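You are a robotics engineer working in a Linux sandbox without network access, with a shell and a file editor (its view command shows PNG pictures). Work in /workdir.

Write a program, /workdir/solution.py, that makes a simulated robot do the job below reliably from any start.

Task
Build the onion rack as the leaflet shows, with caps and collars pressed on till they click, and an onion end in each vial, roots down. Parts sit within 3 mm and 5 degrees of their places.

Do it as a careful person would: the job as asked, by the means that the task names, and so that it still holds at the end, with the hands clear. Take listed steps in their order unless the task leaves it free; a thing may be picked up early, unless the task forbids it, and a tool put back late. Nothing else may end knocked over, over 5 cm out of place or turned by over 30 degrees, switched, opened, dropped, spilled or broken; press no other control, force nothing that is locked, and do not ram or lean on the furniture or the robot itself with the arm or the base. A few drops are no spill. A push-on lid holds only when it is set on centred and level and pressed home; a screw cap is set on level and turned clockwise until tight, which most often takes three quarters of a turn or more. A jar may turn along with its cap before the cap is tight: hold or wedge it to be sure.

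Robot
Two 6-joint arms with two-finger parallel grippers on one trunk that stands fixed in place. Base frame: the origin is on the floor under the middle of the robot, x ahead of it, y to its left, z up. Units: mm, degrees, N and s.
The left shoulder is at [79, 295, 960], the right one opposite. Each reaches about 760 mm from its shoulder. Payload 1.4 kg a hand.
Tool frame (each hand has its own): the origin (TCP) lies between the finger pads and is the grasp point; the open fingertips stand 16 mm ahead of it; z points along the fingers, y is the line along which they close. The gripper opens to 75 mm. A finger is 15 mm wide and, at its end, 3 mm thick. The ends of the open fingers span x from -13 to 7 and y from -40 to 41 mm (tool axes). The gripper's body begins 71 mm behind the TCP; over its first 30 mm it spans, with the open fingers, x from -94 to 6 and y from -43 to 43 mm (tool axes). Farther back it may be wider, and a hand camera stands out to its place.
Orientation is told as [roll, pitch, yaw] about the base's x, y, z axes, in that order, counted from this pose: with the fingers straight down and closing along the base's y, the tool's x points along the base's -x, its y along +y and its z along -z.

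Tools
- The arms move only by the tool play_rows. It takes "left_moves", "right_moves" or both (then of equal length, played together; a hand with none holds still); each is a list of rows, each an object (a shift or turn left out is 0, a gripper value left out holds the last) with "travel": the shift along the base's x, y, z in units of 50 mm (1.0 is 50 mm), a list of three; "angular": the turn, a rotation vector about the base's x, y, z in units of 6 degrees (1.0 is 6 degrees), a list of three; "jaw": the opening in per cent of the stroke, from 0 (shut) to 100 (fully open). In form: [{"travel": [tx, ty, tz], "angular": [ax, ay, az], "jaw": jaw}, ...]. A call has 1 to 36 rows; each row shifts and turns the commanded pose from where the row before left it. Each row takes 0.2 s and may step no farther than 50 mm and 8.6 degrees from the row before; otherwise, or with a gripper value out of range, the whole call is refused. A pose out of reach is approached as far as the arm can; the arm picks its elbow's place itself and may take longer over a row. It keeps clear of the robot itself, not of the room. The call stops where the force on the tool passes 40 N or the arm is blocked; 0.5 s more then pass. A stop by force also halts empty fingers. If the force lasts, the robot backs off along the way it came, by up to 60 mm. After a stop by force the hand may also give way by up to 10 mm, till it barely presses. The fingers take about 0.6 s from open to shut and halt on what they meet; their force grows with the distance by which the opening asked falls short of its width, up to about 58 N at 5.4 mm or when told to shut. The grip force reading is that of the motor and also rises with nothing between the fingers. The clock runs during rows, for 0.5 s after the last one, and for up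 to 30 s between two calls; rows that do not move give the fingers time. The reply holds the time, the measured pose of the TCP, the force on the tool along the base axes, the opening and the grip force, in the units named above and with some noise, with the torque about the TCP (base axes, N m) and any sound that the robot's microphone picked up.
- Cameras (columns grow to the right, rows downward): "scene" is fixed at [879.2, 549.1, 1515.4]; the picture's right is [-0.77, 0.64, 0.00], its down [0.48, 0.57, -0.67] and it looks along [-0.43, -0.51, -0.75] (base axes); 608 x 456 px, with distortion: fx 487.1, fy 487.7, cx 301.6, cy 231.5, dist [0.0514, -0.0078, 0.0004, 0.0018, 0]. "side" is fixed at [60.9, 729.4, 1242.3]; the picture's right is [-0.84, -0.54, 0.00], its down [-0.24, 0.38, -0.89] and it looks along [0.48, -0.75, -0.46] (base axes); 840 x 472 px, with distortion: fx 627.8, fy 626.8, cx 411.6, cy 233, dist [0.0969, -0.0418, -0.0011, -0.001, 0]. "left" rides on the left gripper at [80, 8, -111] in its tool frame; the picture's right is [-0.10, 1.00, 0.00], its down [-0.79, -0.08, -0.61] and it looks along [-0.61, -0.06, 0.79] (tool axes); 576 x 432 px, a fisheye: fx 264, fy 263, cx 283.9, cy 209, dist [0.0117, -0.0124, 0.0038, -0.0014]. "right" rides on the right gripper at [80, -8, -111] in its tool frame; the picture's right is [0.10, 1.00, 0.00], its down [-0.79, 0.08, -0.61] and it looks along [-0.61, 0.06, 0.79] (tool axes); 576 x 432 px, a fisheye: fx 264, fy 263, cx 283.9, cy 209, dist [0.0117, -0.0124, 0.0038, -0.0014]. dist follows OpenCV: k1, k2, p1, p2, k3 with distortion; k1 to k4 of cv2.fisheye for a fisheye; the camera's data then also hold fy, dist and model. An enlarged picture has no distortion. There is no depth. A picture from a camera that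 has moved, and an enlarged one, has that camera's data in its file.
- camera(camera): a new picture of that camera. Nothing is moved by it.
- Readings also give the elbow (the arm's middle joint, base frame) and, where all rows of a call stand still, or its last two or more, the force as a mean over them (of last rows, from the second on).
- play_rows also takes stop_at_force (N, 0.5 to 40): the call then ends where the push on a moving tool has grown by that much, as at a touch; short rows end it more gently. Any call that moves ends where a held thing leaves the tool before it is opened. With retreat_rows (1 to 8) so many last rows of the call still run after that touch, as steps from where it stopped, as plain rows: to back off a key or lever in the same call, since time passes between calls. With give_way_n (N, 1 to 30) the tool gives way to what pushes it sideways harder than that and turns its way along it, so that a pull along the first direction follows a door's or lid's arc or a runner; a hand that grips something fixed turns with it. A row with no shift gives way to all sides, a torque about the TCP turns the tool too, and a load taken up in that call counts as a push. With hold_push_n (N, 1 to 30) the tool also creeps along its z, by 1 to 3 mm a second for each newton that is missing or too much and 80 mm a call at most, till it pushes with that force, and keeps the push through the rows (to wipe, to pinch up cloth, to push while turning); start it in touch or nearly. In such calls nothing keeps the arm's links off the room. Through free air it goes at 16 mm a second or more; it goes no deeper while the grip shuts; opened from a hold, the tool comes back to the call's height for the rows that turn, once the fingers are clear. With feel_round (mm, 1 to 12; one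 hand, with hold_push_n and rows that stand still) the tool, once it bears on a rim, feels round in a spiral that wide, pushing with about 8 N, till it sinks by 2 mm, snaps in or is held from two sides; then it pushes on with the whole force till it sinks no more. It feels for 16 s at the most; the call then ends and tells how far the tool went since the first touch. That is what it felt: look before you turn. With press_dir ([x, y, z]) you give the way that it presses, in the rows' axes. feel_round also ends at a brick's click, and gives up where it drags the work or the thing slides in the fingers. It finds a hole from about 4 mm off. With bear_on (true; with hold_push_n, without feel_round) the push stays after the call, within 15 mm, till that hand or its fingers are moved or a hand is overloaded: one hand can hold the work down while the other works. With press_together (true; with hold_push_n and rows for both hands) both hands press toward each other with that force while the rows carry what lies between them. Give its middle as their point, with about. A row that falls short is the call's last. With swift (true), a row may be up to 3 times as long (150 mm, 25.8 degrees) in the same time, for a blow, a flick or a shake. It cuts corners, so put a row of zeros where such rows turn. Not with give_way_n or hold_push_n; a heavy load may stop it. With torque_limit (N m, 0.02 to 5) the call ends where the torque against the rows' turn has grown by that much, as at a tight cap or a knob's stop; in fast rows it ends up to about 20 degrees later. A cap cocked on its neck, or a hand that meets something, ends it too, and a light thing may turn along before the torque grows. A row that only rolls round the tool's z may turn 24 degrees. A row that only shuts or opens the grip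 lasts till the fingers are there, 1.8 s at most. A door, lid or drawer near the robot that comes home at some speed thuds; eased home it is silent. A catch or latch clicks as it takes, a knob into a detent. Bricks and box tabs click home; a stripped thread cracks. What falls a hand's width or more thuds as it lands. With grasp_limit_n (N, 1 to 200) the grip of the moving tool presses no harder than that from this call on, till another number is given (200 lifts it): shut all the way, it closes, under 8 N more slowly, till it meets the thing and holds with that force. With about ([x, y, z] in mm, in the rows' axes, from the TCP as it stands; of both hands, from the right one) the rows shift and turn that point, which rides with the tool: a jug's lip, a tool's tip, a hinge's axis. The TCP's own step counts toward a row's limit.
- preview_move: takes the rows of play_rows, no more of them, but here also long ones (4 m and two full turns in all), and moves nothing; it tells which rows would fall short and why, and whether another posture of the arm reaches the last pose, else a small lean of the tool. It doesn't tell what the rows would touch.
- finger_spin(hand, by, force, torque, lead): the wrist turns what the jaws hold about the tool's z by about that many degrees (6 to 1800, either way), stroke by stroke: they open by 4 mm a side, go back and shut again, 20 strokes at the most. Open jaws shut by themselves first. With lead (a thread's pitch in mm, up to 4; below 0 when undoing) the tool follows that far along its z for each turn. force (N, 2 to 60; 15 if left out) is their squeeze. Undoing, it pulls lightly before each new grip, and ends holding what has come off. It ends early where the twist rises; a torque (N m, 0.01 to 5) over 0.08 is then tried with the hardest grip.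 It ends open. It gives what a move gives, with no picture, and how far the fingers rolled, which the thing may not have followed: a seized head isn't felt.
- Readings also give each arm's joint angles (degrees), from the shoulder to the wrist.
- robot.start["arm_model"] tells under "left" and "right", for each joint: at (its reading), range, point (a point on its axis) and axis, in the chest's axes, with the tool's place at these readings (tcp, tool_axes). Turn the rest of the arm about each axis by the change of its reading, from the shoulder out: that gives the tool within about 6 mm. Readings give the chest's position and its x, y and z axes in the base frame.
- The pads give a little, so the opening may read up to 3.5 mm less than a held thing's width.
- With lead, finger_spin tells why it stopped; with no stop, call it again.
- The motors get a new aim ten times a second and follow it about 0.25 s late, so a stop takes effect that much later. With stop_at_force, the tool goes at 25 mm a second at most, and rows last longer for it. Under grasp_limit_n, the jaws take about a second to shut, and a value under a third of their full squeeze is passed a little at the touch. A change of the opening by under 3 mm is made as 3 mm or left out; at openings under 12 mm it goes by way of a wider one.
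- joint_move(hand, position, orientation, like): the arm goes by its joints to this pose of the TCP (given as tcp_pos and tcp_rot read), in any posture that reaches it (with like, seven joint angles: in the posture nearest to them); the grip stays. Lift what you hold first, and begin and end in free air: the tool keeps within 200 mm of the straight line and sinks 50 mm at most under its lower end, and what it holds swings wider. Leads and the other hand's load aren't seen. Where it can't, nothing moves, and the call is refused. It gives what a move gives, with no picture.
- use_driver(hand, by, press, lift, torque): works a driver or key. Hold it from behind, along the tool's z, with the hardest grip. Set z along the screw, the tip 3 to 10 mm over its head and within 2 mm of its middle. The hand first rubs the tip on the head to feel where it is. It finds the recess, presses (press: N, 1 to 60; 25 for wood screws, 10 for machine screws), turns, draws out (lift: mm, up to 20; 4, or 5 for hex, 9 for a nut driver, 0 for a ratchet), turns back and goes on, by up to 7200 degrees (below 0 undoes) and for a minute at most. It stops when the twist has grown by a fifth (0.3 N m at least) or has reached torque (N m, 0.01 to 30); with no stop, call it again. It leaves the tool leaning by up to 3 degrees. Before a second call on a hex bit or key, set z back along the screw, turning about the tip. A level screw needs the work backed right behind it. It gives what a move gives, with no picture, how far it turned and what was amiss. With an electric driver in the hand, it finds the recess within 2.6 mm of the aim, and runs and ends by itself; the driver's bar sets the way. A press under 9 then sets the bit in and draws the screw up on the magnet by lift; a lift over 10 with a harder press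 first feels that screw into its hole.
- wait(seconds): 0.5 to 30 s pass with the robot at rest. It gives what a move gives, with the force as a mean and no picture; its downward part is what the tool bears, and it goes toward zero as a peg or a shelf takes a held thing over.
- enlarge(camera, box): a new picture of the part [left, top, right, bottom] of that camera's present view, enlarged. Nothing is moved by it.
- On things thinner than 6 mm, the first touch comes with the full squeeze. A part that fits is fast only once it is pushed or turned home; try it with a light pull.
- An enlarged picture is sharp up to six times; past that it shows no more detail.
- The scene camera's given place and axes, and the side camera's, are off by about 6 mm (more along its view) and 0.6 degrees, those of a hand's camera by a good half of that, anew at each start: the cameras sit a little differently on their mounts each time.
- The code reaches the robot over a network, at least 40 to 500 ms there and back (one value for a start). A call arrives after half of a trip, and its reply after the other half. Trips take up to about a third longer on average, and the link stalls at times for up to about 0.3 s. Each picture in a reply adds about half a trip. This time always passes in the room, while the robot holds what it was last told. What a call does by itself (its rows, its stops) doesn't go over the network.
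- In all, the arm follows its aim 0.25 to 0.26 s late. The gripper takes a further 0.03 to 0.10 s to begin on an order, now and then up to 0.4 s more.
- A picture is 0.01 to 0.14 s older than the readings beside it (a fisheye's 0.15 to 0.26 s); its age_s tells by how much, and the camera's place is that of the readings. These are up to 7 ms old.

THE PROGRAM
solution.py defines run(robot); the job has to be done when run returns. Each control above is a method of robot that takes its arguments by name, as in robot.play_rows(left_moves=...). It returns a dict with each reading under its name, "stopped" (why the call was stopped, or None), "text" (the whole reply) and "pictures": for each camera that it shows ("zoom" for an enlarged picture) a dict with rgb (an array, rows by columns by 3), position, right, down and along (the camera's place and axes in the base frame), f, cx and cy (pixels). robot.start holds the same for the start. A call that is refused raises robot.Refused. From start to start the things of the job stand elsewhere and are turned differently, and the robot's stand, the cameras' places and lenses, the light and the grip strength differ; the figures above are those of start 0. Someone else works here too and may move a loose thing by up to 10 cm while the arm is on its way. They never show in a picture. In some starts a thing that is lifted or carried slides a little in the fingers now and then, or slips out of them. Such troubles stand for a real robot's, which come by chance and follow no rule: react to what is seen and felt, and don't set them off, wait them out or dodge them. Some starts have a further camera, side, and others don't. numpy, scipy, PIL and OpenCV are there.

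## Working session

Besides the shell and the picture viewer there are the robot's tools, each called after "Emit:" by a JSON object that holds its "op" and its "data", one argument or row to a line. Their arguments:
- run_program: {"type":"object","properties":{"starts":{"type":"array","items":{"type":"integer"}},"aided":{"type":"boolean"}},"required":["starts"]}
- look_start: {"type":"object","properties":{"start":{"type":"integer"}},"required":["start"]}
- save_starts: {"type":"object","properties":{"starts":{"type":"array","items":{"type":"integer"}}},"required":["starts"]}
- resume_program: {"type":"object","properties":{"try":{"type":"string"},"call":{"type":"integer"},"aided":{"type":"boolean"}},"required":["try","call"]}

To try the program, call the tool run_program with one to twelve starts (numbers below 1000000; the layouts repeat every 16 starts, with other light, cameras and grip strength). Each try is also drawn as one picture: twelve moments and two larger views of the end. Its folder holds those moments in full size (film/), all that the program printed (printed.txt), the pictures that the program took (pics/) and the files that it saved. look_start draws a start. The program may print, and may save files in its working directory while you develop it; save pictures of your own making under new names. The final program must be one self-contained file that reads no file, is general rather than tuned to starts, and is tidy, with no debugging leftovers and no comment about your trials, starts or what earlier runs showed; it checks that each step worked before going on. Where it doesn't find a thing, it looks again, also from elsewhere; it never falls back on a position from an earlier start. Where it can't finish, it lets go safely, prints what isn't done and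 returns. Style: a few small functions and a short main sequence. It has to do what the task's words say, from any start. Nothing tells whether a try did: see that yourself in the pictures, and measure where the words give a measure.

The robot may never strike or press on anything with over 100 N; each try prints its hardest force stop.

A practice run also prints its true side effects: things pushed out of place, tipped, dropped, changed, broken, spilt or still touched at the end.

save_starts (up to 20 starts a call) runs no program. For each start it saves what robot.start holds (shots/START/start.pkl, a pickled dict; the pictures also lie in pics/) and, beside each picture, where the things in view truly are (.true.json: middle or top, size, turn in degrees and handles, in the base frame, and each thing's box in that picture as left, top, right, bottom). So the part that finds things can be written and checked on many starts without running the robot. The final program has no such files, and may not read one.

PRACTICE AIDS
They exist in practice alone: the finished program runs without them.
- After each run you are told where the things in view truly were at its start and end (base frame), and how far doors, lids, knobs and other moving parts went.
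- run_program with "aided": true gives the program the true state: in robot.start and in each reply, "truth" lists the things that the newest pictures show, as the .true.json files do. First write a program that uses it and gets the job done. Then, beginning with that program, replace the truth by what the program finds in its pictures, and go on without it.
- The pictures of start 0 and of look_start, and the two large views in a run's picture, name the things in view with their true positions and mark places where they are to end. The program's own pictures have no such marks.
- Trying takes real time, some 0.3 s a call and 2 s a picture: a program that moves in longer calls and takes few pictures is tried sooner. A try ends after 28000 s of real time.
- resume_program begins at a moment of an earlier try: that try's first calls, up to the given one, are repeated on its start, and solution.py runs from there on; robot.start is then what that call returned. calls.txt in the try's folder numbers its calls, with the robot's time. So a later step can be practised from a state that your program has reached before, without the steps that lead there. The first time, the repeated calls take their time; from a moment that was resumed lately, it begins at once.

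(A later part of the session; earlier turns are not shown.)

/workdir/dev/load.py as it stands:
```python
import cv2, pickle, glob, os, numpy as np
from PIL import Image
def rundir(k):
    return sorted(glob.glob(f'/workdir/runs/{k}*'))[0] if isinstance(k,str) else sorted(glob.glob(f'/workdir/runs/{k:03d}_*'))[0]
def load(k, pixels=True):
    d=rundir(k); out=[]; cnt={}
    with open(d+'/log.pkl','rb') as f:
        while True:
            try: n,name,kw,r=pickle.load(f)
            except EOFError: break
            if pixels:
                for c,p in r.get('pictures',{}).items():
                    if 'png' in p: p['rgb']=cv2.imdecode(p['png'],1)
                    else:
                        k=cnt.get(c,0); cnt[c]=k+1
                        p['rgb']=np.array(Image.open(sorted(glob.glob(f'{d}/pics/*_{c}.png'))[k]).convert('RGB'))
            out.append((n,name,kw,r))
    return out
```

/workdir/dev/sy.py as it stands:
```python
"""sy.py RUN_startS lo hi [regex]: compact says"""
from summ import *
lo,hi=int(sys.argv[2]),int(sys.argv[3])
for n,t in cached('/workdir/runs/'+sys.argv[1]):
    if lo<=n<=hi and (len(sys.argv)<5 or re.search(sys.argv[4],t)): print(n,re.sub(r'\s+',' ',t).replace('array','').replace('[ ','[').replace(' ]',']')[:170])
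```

Emit:
{"op": "run_program", "data": {
  "starts": [96,128,144,104,105,106,107,108,110,111,113,125],
  "aided": true
}}

```text
start 96: the program ran to its end; ended at 1314 s after 574 calls; force stops 0; side effects: none; picture: runs/028_start96/film.png
truly, at the start (base frame, mm): slate base middle [530.0, -42.0, 754.0], turned -85.0 degrees; square post middle [412.0, 254.0, 780.0], turned -178.0 degrees; square post middle [413.0, -72.0, 780.0], turned -63.0 degrees; vial rail middle [686.0, 41.0, 758.0], turned -96.0 degrees; growing vial middle [402.0, 308.0, 784.0], turned -152.0 degrees; green onion end middle [566.0, -310.0, 759.0], turned -66.0 degrees; growing vial middle [415.0, 102.0, 784.0], turned -112.0 degrees; green onion end middle [583.0, -347.0, 759.0], turned -66.0 degrees; growing vial middle [594.0, 347.0, 784.0], turned -93.0 degrees; green onion end middle [600.0, -383.0, 759.0], turned -66.0 degrees; growing vial middle [523.0, 196.0, 784.0], turned 36.0 degrees; green onion end middle [616.0, -420.0, 759.0], turned -66.0 degrees; post cap middle [508.0, 300.0, 749.0], turned -124.0 degrees; post cap middle [772.0, 239.0, 749.0], turned -21.0 degrees; vial collar middle [419.0, -3.0, 749.0], turned -123.0 degrees; vial collar middle [429.0, -215.0, 749.0], turned -176.0 degrees
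truly, at the end (base frame, mm): slate base middle [530.0, -42.0, 754.0], turned -85.0 degrees; square post middle [519.0, 89.0, 794.0], turned -85.0 degrees; square post middle [541.0, -174.0, 794.0], turned -85.0 degrees; vial rail middle [530.0, -42.0, 818.0], turned -85.0 degrees; growing vial middle [402.0, 308.0, 784.0], turned -152.0 degrees; green onion end middle [566.0, -310.0, 759.0], turned -66.0 degrees; growing vial middle [415.0, 102.0, 784.0], turned -112.0 degrees; green onion end middle [583.0, -347.0, 759.0], turned -66.0 degrees; growing vial middle [594.0, 347.0, 784.0], turned -93.0 degrees; green onion end middle [600.0, -383.0, 759.0], turned -66.0 degrees; growing vial middle [523.0, 196.0, 784.0], turned 36.0 degrees; green onion end middle [616.0, -420.0, 759.0], turned -66.0 degrees; post cap middle [519.0, 89.0, 833.0], turned -168.0 degrees; post cap middle [772.0, 239.0, 749.0], turned -21.0 degrees; vial collar middle [419.0, -3.0, 749.0], turned -123.0 degrees; vial collar middle [429.0, -215.0, 749.0], turned -176.0 degrees
Looking again: the rail cannot be put in as it now sits in the hand.
Looking again: the rail cannot be put in as it now sits in the hand.
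Looking again: no hand can take the next cap to its place.
Looking again: no hand can take the next cap to its place.
Looking again: no hand can take the next cap to its place.
Looking again: no hand can take the next cap to its place.
Looking again: no hand can take the next cap to its place.
Looking again: no hand can take the next cap to its place.
Looking again: no hand can take the next cap to its place.
Looking again: no hand can take the next cap to its place.
Looking again: no hand can take the next cap to its place.
Looking again: no hand can take the next cap to its place.
Looking again: no hand can take the next cap to its place.
Not done, because not every cap could be put in. Still to be put in: 1 x cap, 4 x vial, 4 x collar, 4 x onion.

start 128: the program ran to its end; ended at 1302 s after 599 calls; force stops 0; side effects: none; picture: runs/028_start128/film.png
truly, at the start (base frame, mm): slate base middle [530.0, -42.0, 754.0], turned -85.0 degrees; square post middle [412.0, 254.0, 780.0], turned -178.0 degrees; square post middle [413.0, -72.0, 780.0], turned -63.0 degrees; vial rail middle [686.0, 41.0, 758.0], turned -96.0 degrees; growing vial middle [402.0, 308.0, 784.0], turned -152.0 degrees; green onion end middle [566.0, -310.0, 759.0], turned -66.0 degrees; growing vial middle [415.0, 102.0, 784.0], turned -112.0 degrees; green onion end middle [583.0, -347.0, 759.0], turned -66.0 degrees; growing vial middle [594.0, 347.0, 784.0], turned -93.0 degrees; green onion end middle [600.0, -383.0, 759.0], turned -66.0 degrees; growing vial middle [523.0, 196.0, 784.0], turned 36.0 degrees; green onion end middle [616.0, -420.0, 759.0], turned -66.0 degrees; post cap middle [508.0, 300.0, 749.0], turned -124.0 degrees; post cap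 middle [772.0, 239.0, 749.0], turned -21.0 degrees; vial collar middle [419.0, -3.0, 749.0], turned -123.0 degrees; vial collar middle [429.0, -215.0, 749.0], turned -176.0 degrees
truly, at the end (base frame, mm): slate base middle [530.0, -42.0, 754.0], turned -85.0 degrees; square post middle [519.0, 89.0, 794.0], turned -86.0 degrees; square post middle [541.0, -174.0, 794.0], turned -85.0 degrees; vial rail middle [530.0, -43.0, 818.0], turned -85.0 degrees; growing vial middle [537.0, -126.0, 798.0], turned 112.0 degrees; green onion end middle [524.0, 42.0, 826.0], turned -75.0 degrees; growing vial middle [533.0, -71.0, 798.0], turned -137.0 degrees; green onion end middle [527.0, -15.0, 826.0], turned -80.0 degrees; growing vial middle [527.0, -14.0, 798.0], turned -137.0 degrees; green onion end middle [533.0, -68.0, 826.0], turned -100.0 degrees; growing vial middle [523.0, 41.0, 798.0], turned 8.0 degrees; green onion end middle [538.0, -127.0, 827.0], turned -94.0 degrees; post cap middle [519.0, 89.0, 833.0], turned -170.0 degrees; post cap middle [541.0, -174.0, 833.0], turned -57.0 degrees; vial collar middle [523.0, 41.0, 845.0], turned -108.0 degrees; vial collar middle [533.0, -71.0, 845.0], turned -150.0 degrees
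Looking again: the rail cannot be put in as it now sits in the hand.
Looking again: the rail cannot be put in as it now sits in the hand.
Looking again: no hand can take the next cap to its place.
The rack is built.

start 144: the program ran to its end; ended at 1177 s after 552 calls; force stops 0; side effects: none; picture: runs/028_start144/film.png
truly, at the start (base frame, mm): slate base middle [530.0, -42.0, 754.0], turned -85.0 degrees; square post middle [412.0, 254.0, 780.0], turned -178.0 degrees; square post middle [413.0, -72.0, 780.0], turned -63.0 degrees; vial rail middle [686.0, 40.0, 758.0], turned -96.0 degrees; growing vial middle [402.0, 308.0, 784.0], turned -152.0 degrees; green onion end middle [566.0, -311.0, 759.0], turned -66.0 degrees; growing vial middle [415.0, 102.0, 784.0], turned -112.0 degrees; green onion end middle [583.0, -347.0, 759.0], turned -66.0 degrees; growing vial middle [594.0, 347.0, 784.0], turned -93.0 degrees; green onion end middle [599.0, -383.0, 759.0], turned -66.0 degrees; growing vial middle [523.0, 196.0, 784.0], turned 36.0 degrees; green onion end middle [616.0, -420.0, 759.0], turned -66.0 degrees; post cap middle [508.0, 300.0, 749.0], turned -124.0 degrees; post cap middle [772.0, 238.0, 749.0], turned -21.0 degrees; vial collar middle [419.0, -3.0, 749.0], turned -123.0 degrees; vial collar middle [429.0, -215.0, 749.0], turned -176.0 degrees
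truly, at the end (base frame, mm): slate base middle [530.0, -42.0, 754.0], turned -85.0 degrees; square post middle [519.0, 89.0, 794.0], turned -85.0 degrees; square post middle [542.0, -174.0, 794.0], turned -85.0 degrees; vial rail middle [530.0, -43.0, 818.0], turned -85.0 degrees; growing vial middle [538.0, -127.0, 798.0], turned 145.0 degrees; green onion end middle [523.0, 41.0, 826.0], turned -60.0 degrees; growing vial middle [533.0, -71.0, 798.0], turned -137.0 degrees; green onion end middle [529.0, -16.0, 827.0], turned -87.0 degrees; growing vial middle [528.0, -15.0, 798.0], turned -143.0 degrees; green onion end middle [532.0, -69.0, 827.0], turned -101.0 degrees; growing vial middle [523.0, 41.0, 798.0], turned 13.0 degrees; green onion end middle [537.0, -126.0, 826.0], turned -86.0 degrees; post cap middle [519.0, 89.0, 833.0], turned -166.0 degrees; post cap middle [542.0, -174.0, 833.0], turned -65.0 degrees; vial collar middle [523.0, 41.0, 845.0], turned -105.0 degrees; vial collar middle [533.0, -71.0, 845.0], turned -152.0 degrees
Looking again: the rail cannot be put in as it now sits in the hand.
Looking again: the rail cannot be put in as it now sits in the hand.
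The rack is built.

start 104: the program ran to its end; ended at 1448 s after 593 calls; force stops 0; side effects: none; picture: runs/028_start104/film.png
truly, at the start (base frame, mm): slate base middle [515.0, -61.0, 754.0], turned -89.0 degrees; square post middle [428.0, 24.0, 780.0], turned -13.0 degrees; square post middle [401.0, 107.0, 780.0], turned -15.0 degrees; vial rail middle [617.0, -98.0, 758.0], turned -91.0 degrees; growing vial middle [351.0, 302.0, 784.0], turned 76.0 degrees; green onion end middle [580.0, -302.0, 759.0], turned -90.0 degrees; growing vial middle [339.0, 146.0, 784.0], turned -111.0 degrees; green onion end middle [581.0, -342.0, 759.0], turned -90.0 degrees; growing vial middle [555.0, 261.0, 784.0], turned 97.0 degrees; green onion end middle [581.0, -382.0, 759.0], turned -90.0 degrees; growing vial middle [438.0, 207.0, 784.0], turned 148.0 degrees; green onion end middle [582.0, -422.0, 759.0], turned -90.0 degrees; post cap middle [531.0, 169.0, 749.0], turned -61.0 degrees; post cap middle [592.0, 107.0, 749.0], turned 100.0 degrees; vial collar middle [428.0, -108.0, 749.0], turned 73.0 degrees; vial collar middle [423.0, -204.0, 749.0], turned 104.0 degrees
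truly, at the end (base frame, mm): slate base middle [515.0, -61.0, 754.0], turned -89.0 degrees; square post middle [517.0, -193.0, 794.0], turned -89.0 degrees; square post middle [513.0, 71.0, 794.0], turned 0.0 degrees; vial rail middle [515.0, -62.0, 818.0], turned -89.0 degrees; growing vial middle [517.0, -146.0, 798.0], turned 54.0 degrees; green onion end middle [515.0, 21.0, 826.0], turned -82.0 degrees; growing vial middle [515.0, -89.0, 798.0], turned -137.0 degrees; green onion end middle [515.0, -144.0, 827.0], turned -144.0 degrees; growing vial middle [514.0, 23.0, 798.0], turned 51.0 degrees; green onion end middle [515.0, -89.0, 826.0], turned 168.0 degrees; growing vial middle [515.0, -33.0, 798.0], turned 118.0 degrees; green onion end middle [517.0, -33.0, 826.0], turned -85.0 degrees; post cap middle [513.0, 71.0, 833.0], turned -80.0 degrees; post cap middle [517.0, -193.0, 833.0], turned 111.0 degrees; vial collar middle [514.0, 23.0, 845.0], turned 103.0 degrees; vial collar middle [517.0, -146.0, 845.0], turned 119.0 degrees
Looking again: the right arm was stopped on its way.
Looking again: the onion is not where it was seen.
The rack is built.

start 105: the program ran to its end; ended at 876 s after 453 calls; force stops 0; side effects: none; picture: runs/028_start105/film.png
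truly, at the start (base frame, mm): slate base middle [410.0, 12.0, 754.0], turned -89.0 degrees; square post middle [782.0, 214.0, 780.0], turned 64.0 degrees; square post middle [545.0, 229.0, 780.0], turned -36.0 degrees; vial rail middle [565.0, 34.0, 758.0], turned -87.0 degrees; growing vial middle [287.0, 384.0, 784.0], turned -91.0 degrees; green onion end middle [459.0, -205.0, 759.0], turned -72.0 degrees; growing vial middle [301.0, 250.0, 784.0], turned 63.0 degrees; green onion end middle [472.0, -243.0, 759.0], turned -72.0 degrees; growing vial middle [436.0, 373.0, 784.0], turned -23.0 degrees; green onion end middle [485.0, -281.0, 759.0], turned -72.0 degrees; growing vial middle [415.0, 297.0, 784.0], turned -151.0 degrees; green onion end middle [497.0, -319.0, 759.0], turned -72.0 degrees; post cap middle [496.0, 178.0, 749.0], turned -68.0 degrees; post cap middle [638.0, 257.0, 749.0], turned -152.0 degrees; vial collar middle [528.0, -407.0, 749.0], turned 177.0 degrees; vial collar middle [312.0, 81.0, 749.0], turned -81.0 degrees
truly, at the end (base frame, mm): slate base middle [410.0, 12.0, 754.0], turned -89.0 degrees; square post middle [413.0, -120.0, 794.0], turned 1.0 degrees; square post middle [408.0, 144.0, 794.0], turned 1.0 degrees; vial rail middle [410.0, 12.0, 818.0], turned -89.0 degrees; growing vial middle [411.0, -72.0, 798.0], turned -171.0 degrees; green onion end middle [411.0, 97.0, 826.0], turned -42.0 degrees; growing vial middle [411.0, -16.0, 798.0], turned 5.0 degrees; green onion end middle [411.0, 41.0, 826.0], turned -95.0 degrees; growing vial middle [410.0, 40.0, 798.0], turned -75.0 degrees; green onion end middle [409.0, -16.0, 826.0], turned -105.0 degrees; growing vial middle [409.0, 97.0, 798.0], turned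 167.0 degrees; green onion end middle [413.0, -74.0, 827.0], turned -19.0 degrees; post cap middle [408.0, 144.0, 833.0], turned -89.0 degrees; post cap middle [413.0, -120.0, 833.0], turned 169.0 degrees; vial collar middle [411.0, -72.0, 845.0], turned -143.0 degrees; vial collar middle [411.0, -16.0, 845.0], turned -108.0 degrees
Looking again: the cap is not where it was seen.
The rack is built.

start 106: the program ran to its end; ended at 997 s after 482 calls; force stops 0; side effects: none; picture: runs/028_start106/film.png
truly, at the start (base frame, mm): slate base middle [451.0, -95.0, 754.0], turned -83.0 degrees; square post middle [292.0, 75.0, 780.0], turned 53.0 degrees; square post middle [559.0, 318.0, 780.0], turned -117.0 degrees; vial rail middle [567.0, -69.0, 758.0], turned -88.0 degrees; growing vial middle [306.0, 292.0, 784.0], turned -32.0 degrees; green onion end middle [433.0, -353.0, 759.0], turned -83.0 degrees; growing vial middle [348.0, 100.0, 784.0], turned -55.0 degrees; green onion end middle [438.0, -392.0, 759.0], turned -83.0 degrees; growing vial middle [519.0, 263.0, 784.0], turned 27.0 degrees; green onion end middle [444.0, -432.0, 759.0], turned -83.0 degrees; growing vial middle [429.0, 157.0, 784.0], turned -22.0 degrees; green onion end middle [449.0, -472.0, 759.0], turned -83.0 degrees; post cap middle [467.0, 104.0, 749.0], turned -8.0 degrees; post cap middle [597.0, 206.0, 749.0], turned 153.0 degrees; vial collar middle [319.0, -383.0, 749.0], turned -90.0 degrees; vial collar middle [272.0, -44.0, 749.0], turned -106.0 degrees
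truly, at the end (base frame, mm): slate base middle [451.0, -95.0, 754.0], turned -83.0 degrees; square post middle [468.0, -226.0, 794.0], turned 7.0 degrees; square post middle [435.0, 36.0, 794.0], turned -83.0 degrees; vial rail middle [451.0, -95.0, 818.0], turned -83.0 degrees; growing vial middle [462.0, -178.0, 798.0], turned -64.0 degrees; green onion end middle [441.0, -10.0, 826.0], turned -25.0 degrees; growing vial middle [455.0, -122.0, 798.0], turned -90.0 degrees; green onion end middle [449.0, -68.0, 826.0], turned -108.0 degrees; growing vial middle [448.0, -67.0, 798.0], turned -6.0 degrees; green onion end middle [456.0, -120.0, 827.0], turned -138.0 degrees; growing vial middle [441.0, -11.0, 798.0], turned -49.0 degrees; green onion end middle [464.0, -176.0, 827.0], turned -30.0 degrees; post cap middle [468.0, -226.0, 833.0], turned -125.0 degrees; post cap middle [435.0, 36.0, 833.0], turned 130.0 degrees; vial collar middle [462.0, -178.0, 845.0], turned -73.0 degrees; vial collar middle [441.0, -11.0, 845.0], turned -90.0 degrees
Looking again: the cap is not where it was seen.
The rack is built.

start 107: the program ran to its end; ended at 24 s after 14 calls; force stops 0; side effects: none; picture: runs/028_start107/film.png
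truly, at the start (base frame, mm): slate base middle [396.0, 55.0, 754.0], turned 108.0 degrees; square post middle [552.0, 11.0, 780.0], turned 16.0 degrees; square post middle [610.0, 358.0, 780.0], turned 147.0 degrees; vial rail middle [617.0, -30.0, 758.0], turned -90.0 degrees; growing vial middle [328.0, 341.0, 784.0], turned 146.0 degrees; green onion end middle [477.0, -223.0, 759.0], turned -100.0 degrees; growing vial middle [406.0, 276.0, 784.0], turned -113.0 degrees; green onion end middle [470.0, -262.0, 759.0], turned -100.0 degrees; growing vial middle [483.0, 363.0, 784.0], turned -64.0 degrees; green onion end middle [464.0, -302.0, 759.0], turned -100.0 degrees; growing vial middle [530.0, 220.0, 784.0], turned -88.0 degrees; green onion end middle [457.0, -341.0, 759.0], turned -100.0 degrees; post cap middle [604.0, 251.0, 749.0], turned -119.0 degrees; post cap middle [537.0, 164.0, 749.0], turned 100.0 degrees; vial collar middle [340.0, -289.0, 749.0], turned -154.0 degrees; vial collar middle [431.0, -456.0, 749.0], turned 166.0 degrees
truly, at the end (base frame, mm): slate base middle [396.0, 55.0, 754.0], turned 108.0 degrees; square post middle [552.0, 11.0, 780.0], turned 16.0 degrees; square post middle [610.0, 358.0, 780.0], turned 147.0 degrees; vial rail middle [617.0, -30.0, 758.0], turned -90.0 degrees; growing vial middle [328.0, 341.0, 784.0], turned 146.0 degrees; green onion end middle [477.0, -223.0, 759.0], turned -100.0 degrees; growing vial middle [406.0, 276.0, 784.0], turned -113.0 degrees; green onion end middle [470.0, -262.0, 759.0], turned -100.0 degrees; growing vial middle [483.0, 363.0, 784.0], turned -64.0 degrees; green onion end middle [464.0, -302.0, 759.0], turned -100.0 degrees; growing vial middle [530.0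, 220.0, 784.0], turned -88.0 degrees; green onion end middle [457.0, -341.0, 759.0], turned -100.0 degrees; post cap middle [604.0, 251.0, 749.0], turned -119.0 degrees; post cap middle [537.0, 164.0, 749.0], turned 100.0 degrees; vial collar middle [340.0, -289.0, 749.0], turned -154.0 degrees; vial collar middle [431.0, -456.0, 749.0], turned 166.0 degrees
Not done, because the left arm could not calibrate itself on the base. Still to be put in: 2 x post, 1 x rail, 2 x cap, 4 x vial, 4 x collar, 4 x onion.

start 108: the program ran to its end; ended at 1084 s after 526 calls; force stops 0; side effects: none; picture: runs/028_start108/film.png
truly, at the start (base frame, mm): slate base middle [506.0, -56.0, 754.0], turned -88.0 degrees; square post middle [418.0, -6.0, 780.0], turned 107.0 degrees; square post middle [502.0, 235.0, 780.0], turned -7.0 degrees; vial rail middle [622.0, -103.0, 758.0], turned -87.0 degrees; growing vial middle [350.0, 284.0, 784.0], turned -72.0 degrees; green onion end middle [455.0, -295.0, 759.0], turned -69.0 degrees; growing vial middle [387.0, 176.0, 784.0], turned -87.0 degrees; green onion end middle [469.0, -332.0, 759.0], turned -69.0 degrees; growing vial middle [472.0, 294.0, 784.0], turned -67.0 degrees; green onion end middle [484.0, -369.0, 759.0], turned -69.0 degrees; growing vial middle [495.0, 167.0, 784.0], turned 152.0 degrees; green onion end middle [498.0, -407.0, 759.0], turned -69.0 degrees; post cap middle [558.0, 135.0, 749.0], turned 157.0 degrees; post cap middle [634.0, 119.0, 749.0], turned -161.0 degrees; vial collar middle [346.0, -30.0, 749.0], turned -88.0 degrees; vial collar middle [654.0, -373.0, 749.0], turned 135.0 degrees
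truly, at the end (base frame, mm): slate base middle [506.0, -56.0, 754.0], turned -88.0 degrees; square post middle [511.0, -188.0, 794.0], turned 92.0 degrees; square post middle [501.0, 75.0, 794.0], turned 2.0 degrees; vial rail middle [505.0, -57.0, 818.0], turned -88.0 degrees; growing vial middle [509.0, -141.0, 798.0], turned -99.0 degrees; green onion end middle [508.0, -140.0, 826.0], turned -53.0 degrees; growing vial middle [507.0, -85.0, 798.0], turned -116.0 degrees; green onion end middle [503.0, 29.0, 827.0], turned -65.0 degrees; growing vial middle [502.0, 28.0, 798.0], turned -99.0 degrees; green onion end middle [506.0, -29.0, 826.0], turned -59.0 degrees; growing vial middle [505.0, -28.0, 798.0], turned 139.0 degrees; green onion end middle [508.0, -83.0, 826.0], turned -93.0 degrees; post cap middle [501.0, 75.0, 833.0], turned 118.0 degrees; post cap middle [511.0, -188.0, 833.0], turned -168.0 degrees; vial collar middle [502.0, 28.0, 845.0], turned -64.0 degrees; vial collar middle [505.0, -28.0, 845.0], turned 177.0 degrees
Looking again: the collar does not go into its place.
The rack is built.

start 110: the program ran to its end; ended at 1052 s after 510 calls; force stops 0; side effects: none; picture: runs/028_start110/film.png
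truly, at the start (base frame, mm): slate base middle [462.0, -95.0, 754.0], turned 95.0 degrees; square post middle [527.0, 219.0, 780.0], turned -2.0 degrees; square post middle [368.0, 40.0, 780.0], turned 171.0 degrees; vial rail middle [638.0, -103.0, 758.0], turned -89.0 degrees; growing vial middle [356.0, 309.0, 784.0], turned 100.0 degrees; green onion end middle [524.0, -336.0, 759.0], turned -124.0 degrees; growing vial middle [335.0, 125.0, 784.0], turned -64.0 degrees; green onion end middle [502.0, -370.0, 759.0], turned -124.0 degrees; growing vial middle [385.0, 247.0, 784.0], turned -82.0 degrees; green onion end middle [479.0, -403.0, 759.0], turned -124.0 degrees; growing vial middle [497.0, 124.0, 784.0], turned -168.0 degrees; green onion end middle [457.0, -436.0, 759.0], turned -124.0 degrees; post cap middle [544.0, 115.0, 749.0], turned 90.0 degrees; post cap middle [635.0, 148.0, 749.0], turned 133.0 degrees; vial collar middle [349.0, -241.0, 749.0], turned 19.0 degrees; vial collar middle [325.0, -486.0, 749.0], turned 158.0 degrees
truly, at the end (base frame, mm): slate base middle [462.0, -95.0, 754.0], turned 95.0 degrees; square post middle [450.0, 36.0, 794.0], turned 5.0 degrees; square post middle [475.0, -227.0, 794.0], turned 95.0 degrees; vial rail middle [462.0, -96.0, 818.0], turned -85.0 degrees; growing vial middle [470.0, -179.0, 798.0], turned 103.0 degrees; green onion end middle [459.0, -67.0, 826.0], turned -124.0 degrees; growing vial middle [465.0, -123.0, 798.0], turned -97.0 degrees; green onion end middle [453.0, -12.0, 826.0], turned -111.0 degrees; growing vial middle [460.0, -67.0, 798.0], turned -123.0 degrees; green onion end middle [470.0, -176.0, 827.0], turned -33.0 degrees; growing vial middle [455.0, -11.0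, 798.0], turned 169.0 degrees; green onion end middle [467.0, -125.0, 826.0], turned -121.0 degrees; post cap middle [475.0, -227.0, 833.0], turned 35.0 degrees; post cap middle [450.0, 36.0, 833.0], turned 120.0 degrees; vial collar middle [465.0, -123.0, 845.0], turned 33.0 degrees; vial collar middle [470.0, -179.0, 845.0], turned -156.0 degrees
Looking again: the fingers did not close properly on the vial.
Looking again: the right arm was stopped on its way.
The rack is built.

start 111: the program ran to its end; ended at 931 s after 438 calls; force stops 0; side effects: none; picture: runs/028_start111/film.png
truly, at the start (base frame, mm): slate base middle [449.0, -111.0, 754.0], turned 77.0 degrees; square post middle [351.0, 92.0, 780.0], turned 55.0 degrees; square post middle [615.0, 200.0, 780.0], turned 76.0 degrees; vial rail middle [625.0, -96.0, 758.0], turned -92.0 degrees; growing vial middle [360.0, 248.0, 784.0], turned 162.0 degrees; green onion end middle [541.0, -391.0, 759.0], turned -79.0 degrees; growing vial middle [393.0, 183.0, 784.0], turned -104.0 degrees; green onion end middle [549.0, -430.0, 759.0], turned -79.0 degrees; growing vial middle [516.0, 233.0, 784.0], turned -60.0 degrees; green onion end middle [557.0, -469.0, 759.0], turned -79.0 degrees; growing vial middle [464.0, 146.0, 784.0], turned -70.0 degrees; green onion end middle [565.0, -509.0, 759.0], turned -79.0 degrees; post cap middle [630.0, 108.0, 749.0], turned 34.0 degrees; post cap middle [560.0, 70.0, 749.0], turned 113.0 degrees; vial collar middle [419.0, -535.0, 749.0], turned 55.0 degrees; vial collar middle [365.0, -369.0, 749.0], turned -68.0 degrees
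truly, at the end (base frame, mm): slate base middle [449.0, -111.0, 754.0], turned 77.0 degrees; square post middle [419.0, -239.0, 794.0], turned -13.0 degrees; square post middle [478.0, 18.0, 794.0], turned 77.0 degrees; vial rail middle [449.0, -110.0, 818.0], turned -103.0 degrees; growing vial middle [430.0, -193.0, 798.0], turned 135.0 degrees; green onion end middle [467.0, -27.0, 827.0], turned -104.0 degrees; growing vial middle [443.0, -138.0, 798.0], turned -137.0 degrees; green onion end middle [454.0, -85.0, 826.0], turned -99.0 degrees; growing vial middle [455.0, -83.0, 798.0], turned -90.0 degrees; green onion end middle [441.0, -138.0, 827.0], turned -97.0 degrees; growing vial middle [467.0, -29.0, 798.0], turned -94.0 degrees; green onion end middle [431.0, -192.0, 827.0], turned -157.0 degrees; post cap middle [419.0, -239.0, 833.0], turned 12.0 degrees; post cap middle [478.0, 18.0, 833.0], turned 89.0 degrees; vial collar middle [443.0, -138.0, 845.0], turned 111.0 degrees; vial collar middle [430.0, -193.0, 845.0], turned -35.0 degrees
The rack is built.

start 113: the program ran to its end; ended at 896 s after 478 calls; force stops 0; side effects: none; picture: runs/028_start113/film.png
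truly, at the start (base frame, mm): slate base middle [424.0, -93.0, 754.0], turned -92.0 degrees; square post middle [339.0, 47.0, 780.0], turned 41.0 degrees; square post middle [731.0, 236.0, 780.0], turned -31.0 degrees; vial rail middle [573.0, -65.0, 758.0], turned -83.0 degrees; growing vial middle [282.0, 286.0, 784.0], turned 29.0 degrees; green onion end middle [451.0, -315.0, 759.0], turned -70.0 degrees; growing vial middle [375.0, 158.0, 784.0], turned -76.0 degrees; green onion end middle [465.0, -352.0, 759.0], turned -70.0 degrees; growing vial middle [310.0, 207.0, 784.0], turned -112.0 degrees; green onion end middle [478.0, -390.0, 759.0], turned -70.0 degrees; growing vial middle [466.0, 192.0, 784.0], turned -117.0 degrees; green onion end middle [492.0, -427.0, 759.0], turned -70.0 degrees; post cap middle [500.0, 96.0, 749.0], turned 82.0 degrees; post cap middle [592.0, 151.0, 749.0], turned -53.0 degrees; vial collar middle [476.0, -536.0, 749.0], turned 23.0 degrees; vial collar middle [603.0, -314.0, 749.0], turned -73.0 degrees
truly, at the end (base frame, mm): slate base middle [424.0, -93.0, 754.0], turned -92.0 degrees; square post middle [420.0, -225.0, 794.0], turned -2.0 degrees; square post middle [429.0, 39.0, 794.0], turned -2.0 degrees; vial rail middle [424.0, -93.0, 818.0], turned -92.0 degrees; growing vial middle [422.0, -176.0, 798.0], turned 18.0 degrees; green onion end middle [425.0, -66.0, 826.0], turned -103.0 degrees; growing vial middle [425.0, -65.0, 798.0], turned -101.0 degrees; green onion end middle [428.0, -7.0, 826.0], turned -95.0 degrees; growing vial middle [423.0, -120.0, 798.0], turned -142.0 degrees; green onion end middle [423.0, -120.0, 826.0], turned -5.0 degrees; growing vial middle [427.0, -9.0, 798.0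], turned -150.0 degrees; green onion end middle [421.0, -176.0, 826.0], turned -2.0 degrees; post cap middle [420.0, -225.0, 833.0], turned 91.0 degrees; post cap middle [429.0, 39.0, 833.0], turned -95.0 degrees; vial collar middle [423.0, -120.0, 845.0], turned 140.0 degrees; vial collar middle [425.0, -65.0, 845.0], turned -39.0 degrees
Looking again: the cap is not where it was seen.
The rack is built.

start 125: the program ran to its end; ended at 1044 s after 488 calls; force stops 0; side effects: none; picture: runs/028_start125/film.png
truly, at the start (base frame, mm): slate base middle [513.0, -101.0, 754.0], turned 78.0 degrees; square post middle [570.0, 195.0, 780.0], turned -35.0 degrees; square post middle [674.0, 234.0, 780.0], turned 151.0 degrees; vial rail middle [671.0, -71.0, 758.0], turned -90.0 degrees; growing vial middle [395.0, 319.0, 784.0], turned -87.0 degrees; green onion end middle [552.0, -335.0, 759.0], turned -96.0 degrees; growing vial middle [497.0, 116.0, 784.0], turned -60.0 degrees; green onion end middle [548.0, -375.0, 759.0], turned -96.0 degrees; growing vial middle [481.0, 268.0, 784.0], turned -176.0 degrees; green onion end middle [544.0, -414.0, 759.0], turned -96.0 degrees; growing vial middle [500.0, 208.0, 784.0], turned 67.0 degrees; green onion end middle [539.0, -454.0, 759.0], turned -96.0 degrees; post cap middle [650.0, 168.0, 749.0], turned -51.0 degrees; post cap middle [634.0, 115.0, 749.0], turned 92.0 degrees; vial collar middle [426.0, -461.0, 749.0], turned -14.0 degrees; vial collar middle [392.0, -235.0, 749.0], turned 102.0 degrees
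truly, at the end (base frame, mm): slate base middle [513.0, -101.0, 754.0], turned 78.0 degrees; square post middle [542.0, 29.0, 794.0], turned -12.0 degrees; square post middle [486.0, -229.0, 794.0], turned 168.0 degrees; vial rail middle [513.0, -100.0, 818.0], turned -102.0 degrees; growing vial middle [496.0, -183.0, 798.0], turned -90.0 degrees; green onion end middle [509.0, -127.0, 826.0], turned -140.0 degrees; growing vial middle [531.0, -18.0, 798.0], turned -71.0 degrees; green onion end middle [497.0, -181.0, 827.0], turned -151.0 degrees; growing vial middle [508.0, -128.0, 798.0], turned 142.0 degrees; green onion end middle [518.0, -75.0, 827.0], turned -96.0 degrees; growing vial middle [519.0, -73.0, 798.0], turned 41.0 degrees; green onion end middle [531.0, -19.0, 826.0], turned -91.0 degrees; post cap middle [486.0, -229.0, 833.0], turned -65.0 degrees; post cap middle [542.0, 29.0, 833.0], turned 79.0 degrees; vial collar middle [495.0, -182.0, 845.0], turned 21.0 degrees; vial collar middle [519.0, -73.0, 845.0], turned 139.0 degrees
Looking again: the collar is not where it was seen.
The rack is built.
```

```bash
cd /workdir/dev; export OMP_NUM_THREADS=1 OPENBLAS_NUM_THREADS=1; python3 sy.py 028_start107 0 20 | cut -c1-250; for s in 96 128 144; do python3 sy.py 028_start$s 103 260 'PLAN|picked|sight|set down|enter' | cut -c1-150 | grep -v "PLAN vial" | head -13; done; python3 fits.py 028_start107:1-14 4 .75
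```

```text
13 TROUBLE the left arm could not calibrate itself on the base
103 PLAN rail left final [687 42 758] -> [532 -41 812] cost 26.9 pitch 42>42 hold [56.7 7.8 12.8] t=198 cpu 0
111  picked: moved [-1.2 0.4 -2.] share 0.86 gap 21.4 load [7.5 -1.6 -4.7] true (([7.6, -2. , -3.9]), 33)
113  sight load 0.88 [-3.9 -0.1 9. 1. -31.3 -0.5] rack 0.81 [-0.8 0.9 0.6] tilt 32 true (([-0.3, -0.4, 0.6]), 32)
163  set down rail load 0.92 [0.2 0.1 0.5 -0.4 0.4 0.2] true (([1.6, -1.7, 0.]), 0)
163 PLAN rail left final [570 270 746] -> [531 -42 812] cost 13.0 pitch 30>30 hold [-0. -7.6 18.2] t=334 cpu 0
172  picked: moved [-0.6 -2.5 0.] share 0.92 gap 22.3 load [1. 0. -0.3] true (([1.7, -2.2, -3.9]), 13)
174  sight load 0.86 [-1.9 -0.4 4.2 -0.1 -13.2 0.2] rack 0.83 [-2. 2.9 -1.2] tilt 14 true (([0.1, -0.8, 0.9]), 14)
224  set down rail load 0.90 [-0.1 0.1 0.8 -0.1 -1.7 0.] true (([-2.5, 2.4, -5.1]), 0)
224 PLAN rail left final [525 255 746] -> [531 -42 812] cost 12.9 pitch 24>24 hold [56. 6.2 18.8] t=478 cpu 0
233  picked: moved [-4.2 3.4 -0.8] share 0.92 gap 23.5 load [-0. 0. 0.7] true (([0.9, -0.8, -1.7]), 3)
235  sight load 0.86 [0.3 -0.5 1.6 -0.4 -3. 0.3] rack 0.83 [0.4 0.4 -0.4] tilt 3 true (([0. , -0.3, 0.4]), 3)
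237  sight load 0.82 [0.1 0. 0.1 -0.1 -0. 0.] rack 0.89 [0.1 0.9 -0.4] tilt 0 true (([0.1, -0.2, -0.1]), 1)
240  enter False h 23.2 [3.3 -1.9 21.7 -0.3 -1. -0.2] F [1.9, -1.3, 7.5] gap 23.3 clicks 0 true (([4.1, -1. , 22.]), 1)
103 PLAN rail left final [687 42 757] -> [532 -41 812] cost 25.8 pitch 42>42 hold [56.7 7.8 12.8] t=197 cpu 0
111  picked: moved [-0.7 -0.2 -2.3] share 0.82 gap 21.3 load [8.4 -1.6 -6.8] true (([11.1, -2.7, -6.1]), 35)
113  sight load 0.82 [-4.5 0.1 13.4 -0.5 -34. 0.4] rack 0.80 [-0.8 0.3 0.1] tilt 33 true (([0.2, -0.7, -1.1]), 34)
163  set down rail load 0.91 [-0.1 0.1 0.1 -0.1 -0.2 -0.] true (([1.4, -0.1, 0.]), 0)
163 PLAN rail left final [570 270 746] -> [532 -41 812] cost 12.4 pitch 30>30 hold [-0. -7.6 18.2] t=330 cpu 0
172  picked: moved [1.2 -2.1 -0.6] share 0.87 gap 21.3 load [1.7 0. 0.9] true (([0.7, 0.8, -3.8]), 15)
174  sight load 0.78 [-2.7 -0.4 3.8 -0.2 -15.9 0.2] rack 0.79 [-0.1 -0.1 -0.6] tilt 16 true (([0.7, 0.1, -0.4]), 16)
224  set down rail load 0.84 [-0.5 0. 1.5 -0. -3.6 -0.] true (([-0.6, 5.3, -5.1]), 0)
224 PLAN rail left final [525 255 746] -> [532 -42 812] cost 13.0 pitch 21>21 hold [56. 5.8 19.] t=472 cpu 0
233  picked: moved [-2.2 6.4 -1.] share 0.85 gap 23.8 load [1. 0. 0.7] true (([0.2, 0.5, -0.9]), 1)
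235  sight load 0.80 [-0.1 -0.5 0.5 -0.2 0.2 0.3] rack 0.81 [-0.8 0.9 -0.4] tilt 1 true (([0. , -0.2, 0.2]), 1)
237  sight load 0.80 [0.1 0. 0. -0. -0.2 0.] rack 0.87 [0.7 -0.2 0.8] tilt 1 true (([0.8, -0.7, 0.]), 1)
240  enter True h 5.0 [-1.5 2. 2.3 0.8 0.8 0.1] F [0.4, -1.8, 1.3] gap 23.8 clicks 0 true (([-1., 1., 3.]), 1)
103 PLAN rail left final [687 42 757] -> [532 -42 812] cost 25.6 pitch 42>42 hold [56.7 7.8 12.8] t=194 cpu 0
111  picked: moved [-0.2 -0.2 -2.1] share 0.86 gap 21.4 load [7.4 -1.6 -5.8] true (([6.4, -2.4, -5.5]), 32)
113  sight load 0.88 [-3.3 0.2 10.9 -0.3 -30.3 0.] rack 0.85 [-0.2 1.5 0.] tilt 30 true (([-0. , -0.3, -0.2]), 30)
163  set down rail load 0.93 [-0.1 0. 0.1 0. 0.4 -0.] true (([-0.2, 0.3, 0.]), 0)
163 PLAN rail left final [570 270 746] -> [532 -41 812] cost 18.5 pitch 30>30 hold [-0.8 -7.5 18.2] t=327 cpu 0
172  picked: moved [-0.5 -1.5 -0.3] share 0.91 gap 21.8 load [0.6 -1.1 0.5] true (([0.5, -0.5, -3.5]), 14)
174  sight load 0.84 [-1.5 0.4 4.2 -0. -15.2 -0.1] rack 0.84 [-1. 0.6 -0.8] tilt 15 true (([0.3, -0.7, 0.]), 15)
224  set down rail load 0.93 [-0.5 -0. 1.6 0.1 -3.7 -0.1] true (([-1.6, 3.7, -5.1]), 0)
224 PLAN rail left final [525 255 746] -> [532 -42 812] cost 12.5 pitch 21>21 hold [56. 5.8 19.] t=469 cpu 0
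233  picked: moved [-2.4 4. -0.7] share 0.90 gap 23.8 load [-0.6 0. 0.5] true (([-0.5, 0.8, -1.3]), 1)
235  sight load 0.85 [1.1 -0.3 3.9 -1.2 -4.6 0.4] rack 0.86 [-0.3 0.5 -0.4] tilt 5 true (([-0.4, 0.2, -0.2]), 5)
237  sight load 0.87 [-0. 0. 0.1 -0. -0.1 -0.] rack 0.90 [-0.1 0. -0.2] tilt 0 true (([-0.4, -0.6, -0.6]), 0)
240  enter True h 3.0 [-1.9 2.3 1.3 0.5 0.6 0.] F [-1.1, 1.1, -0.7] gap 22.2 clicks 0 true (([-2., 1., 1.]), 1)
```

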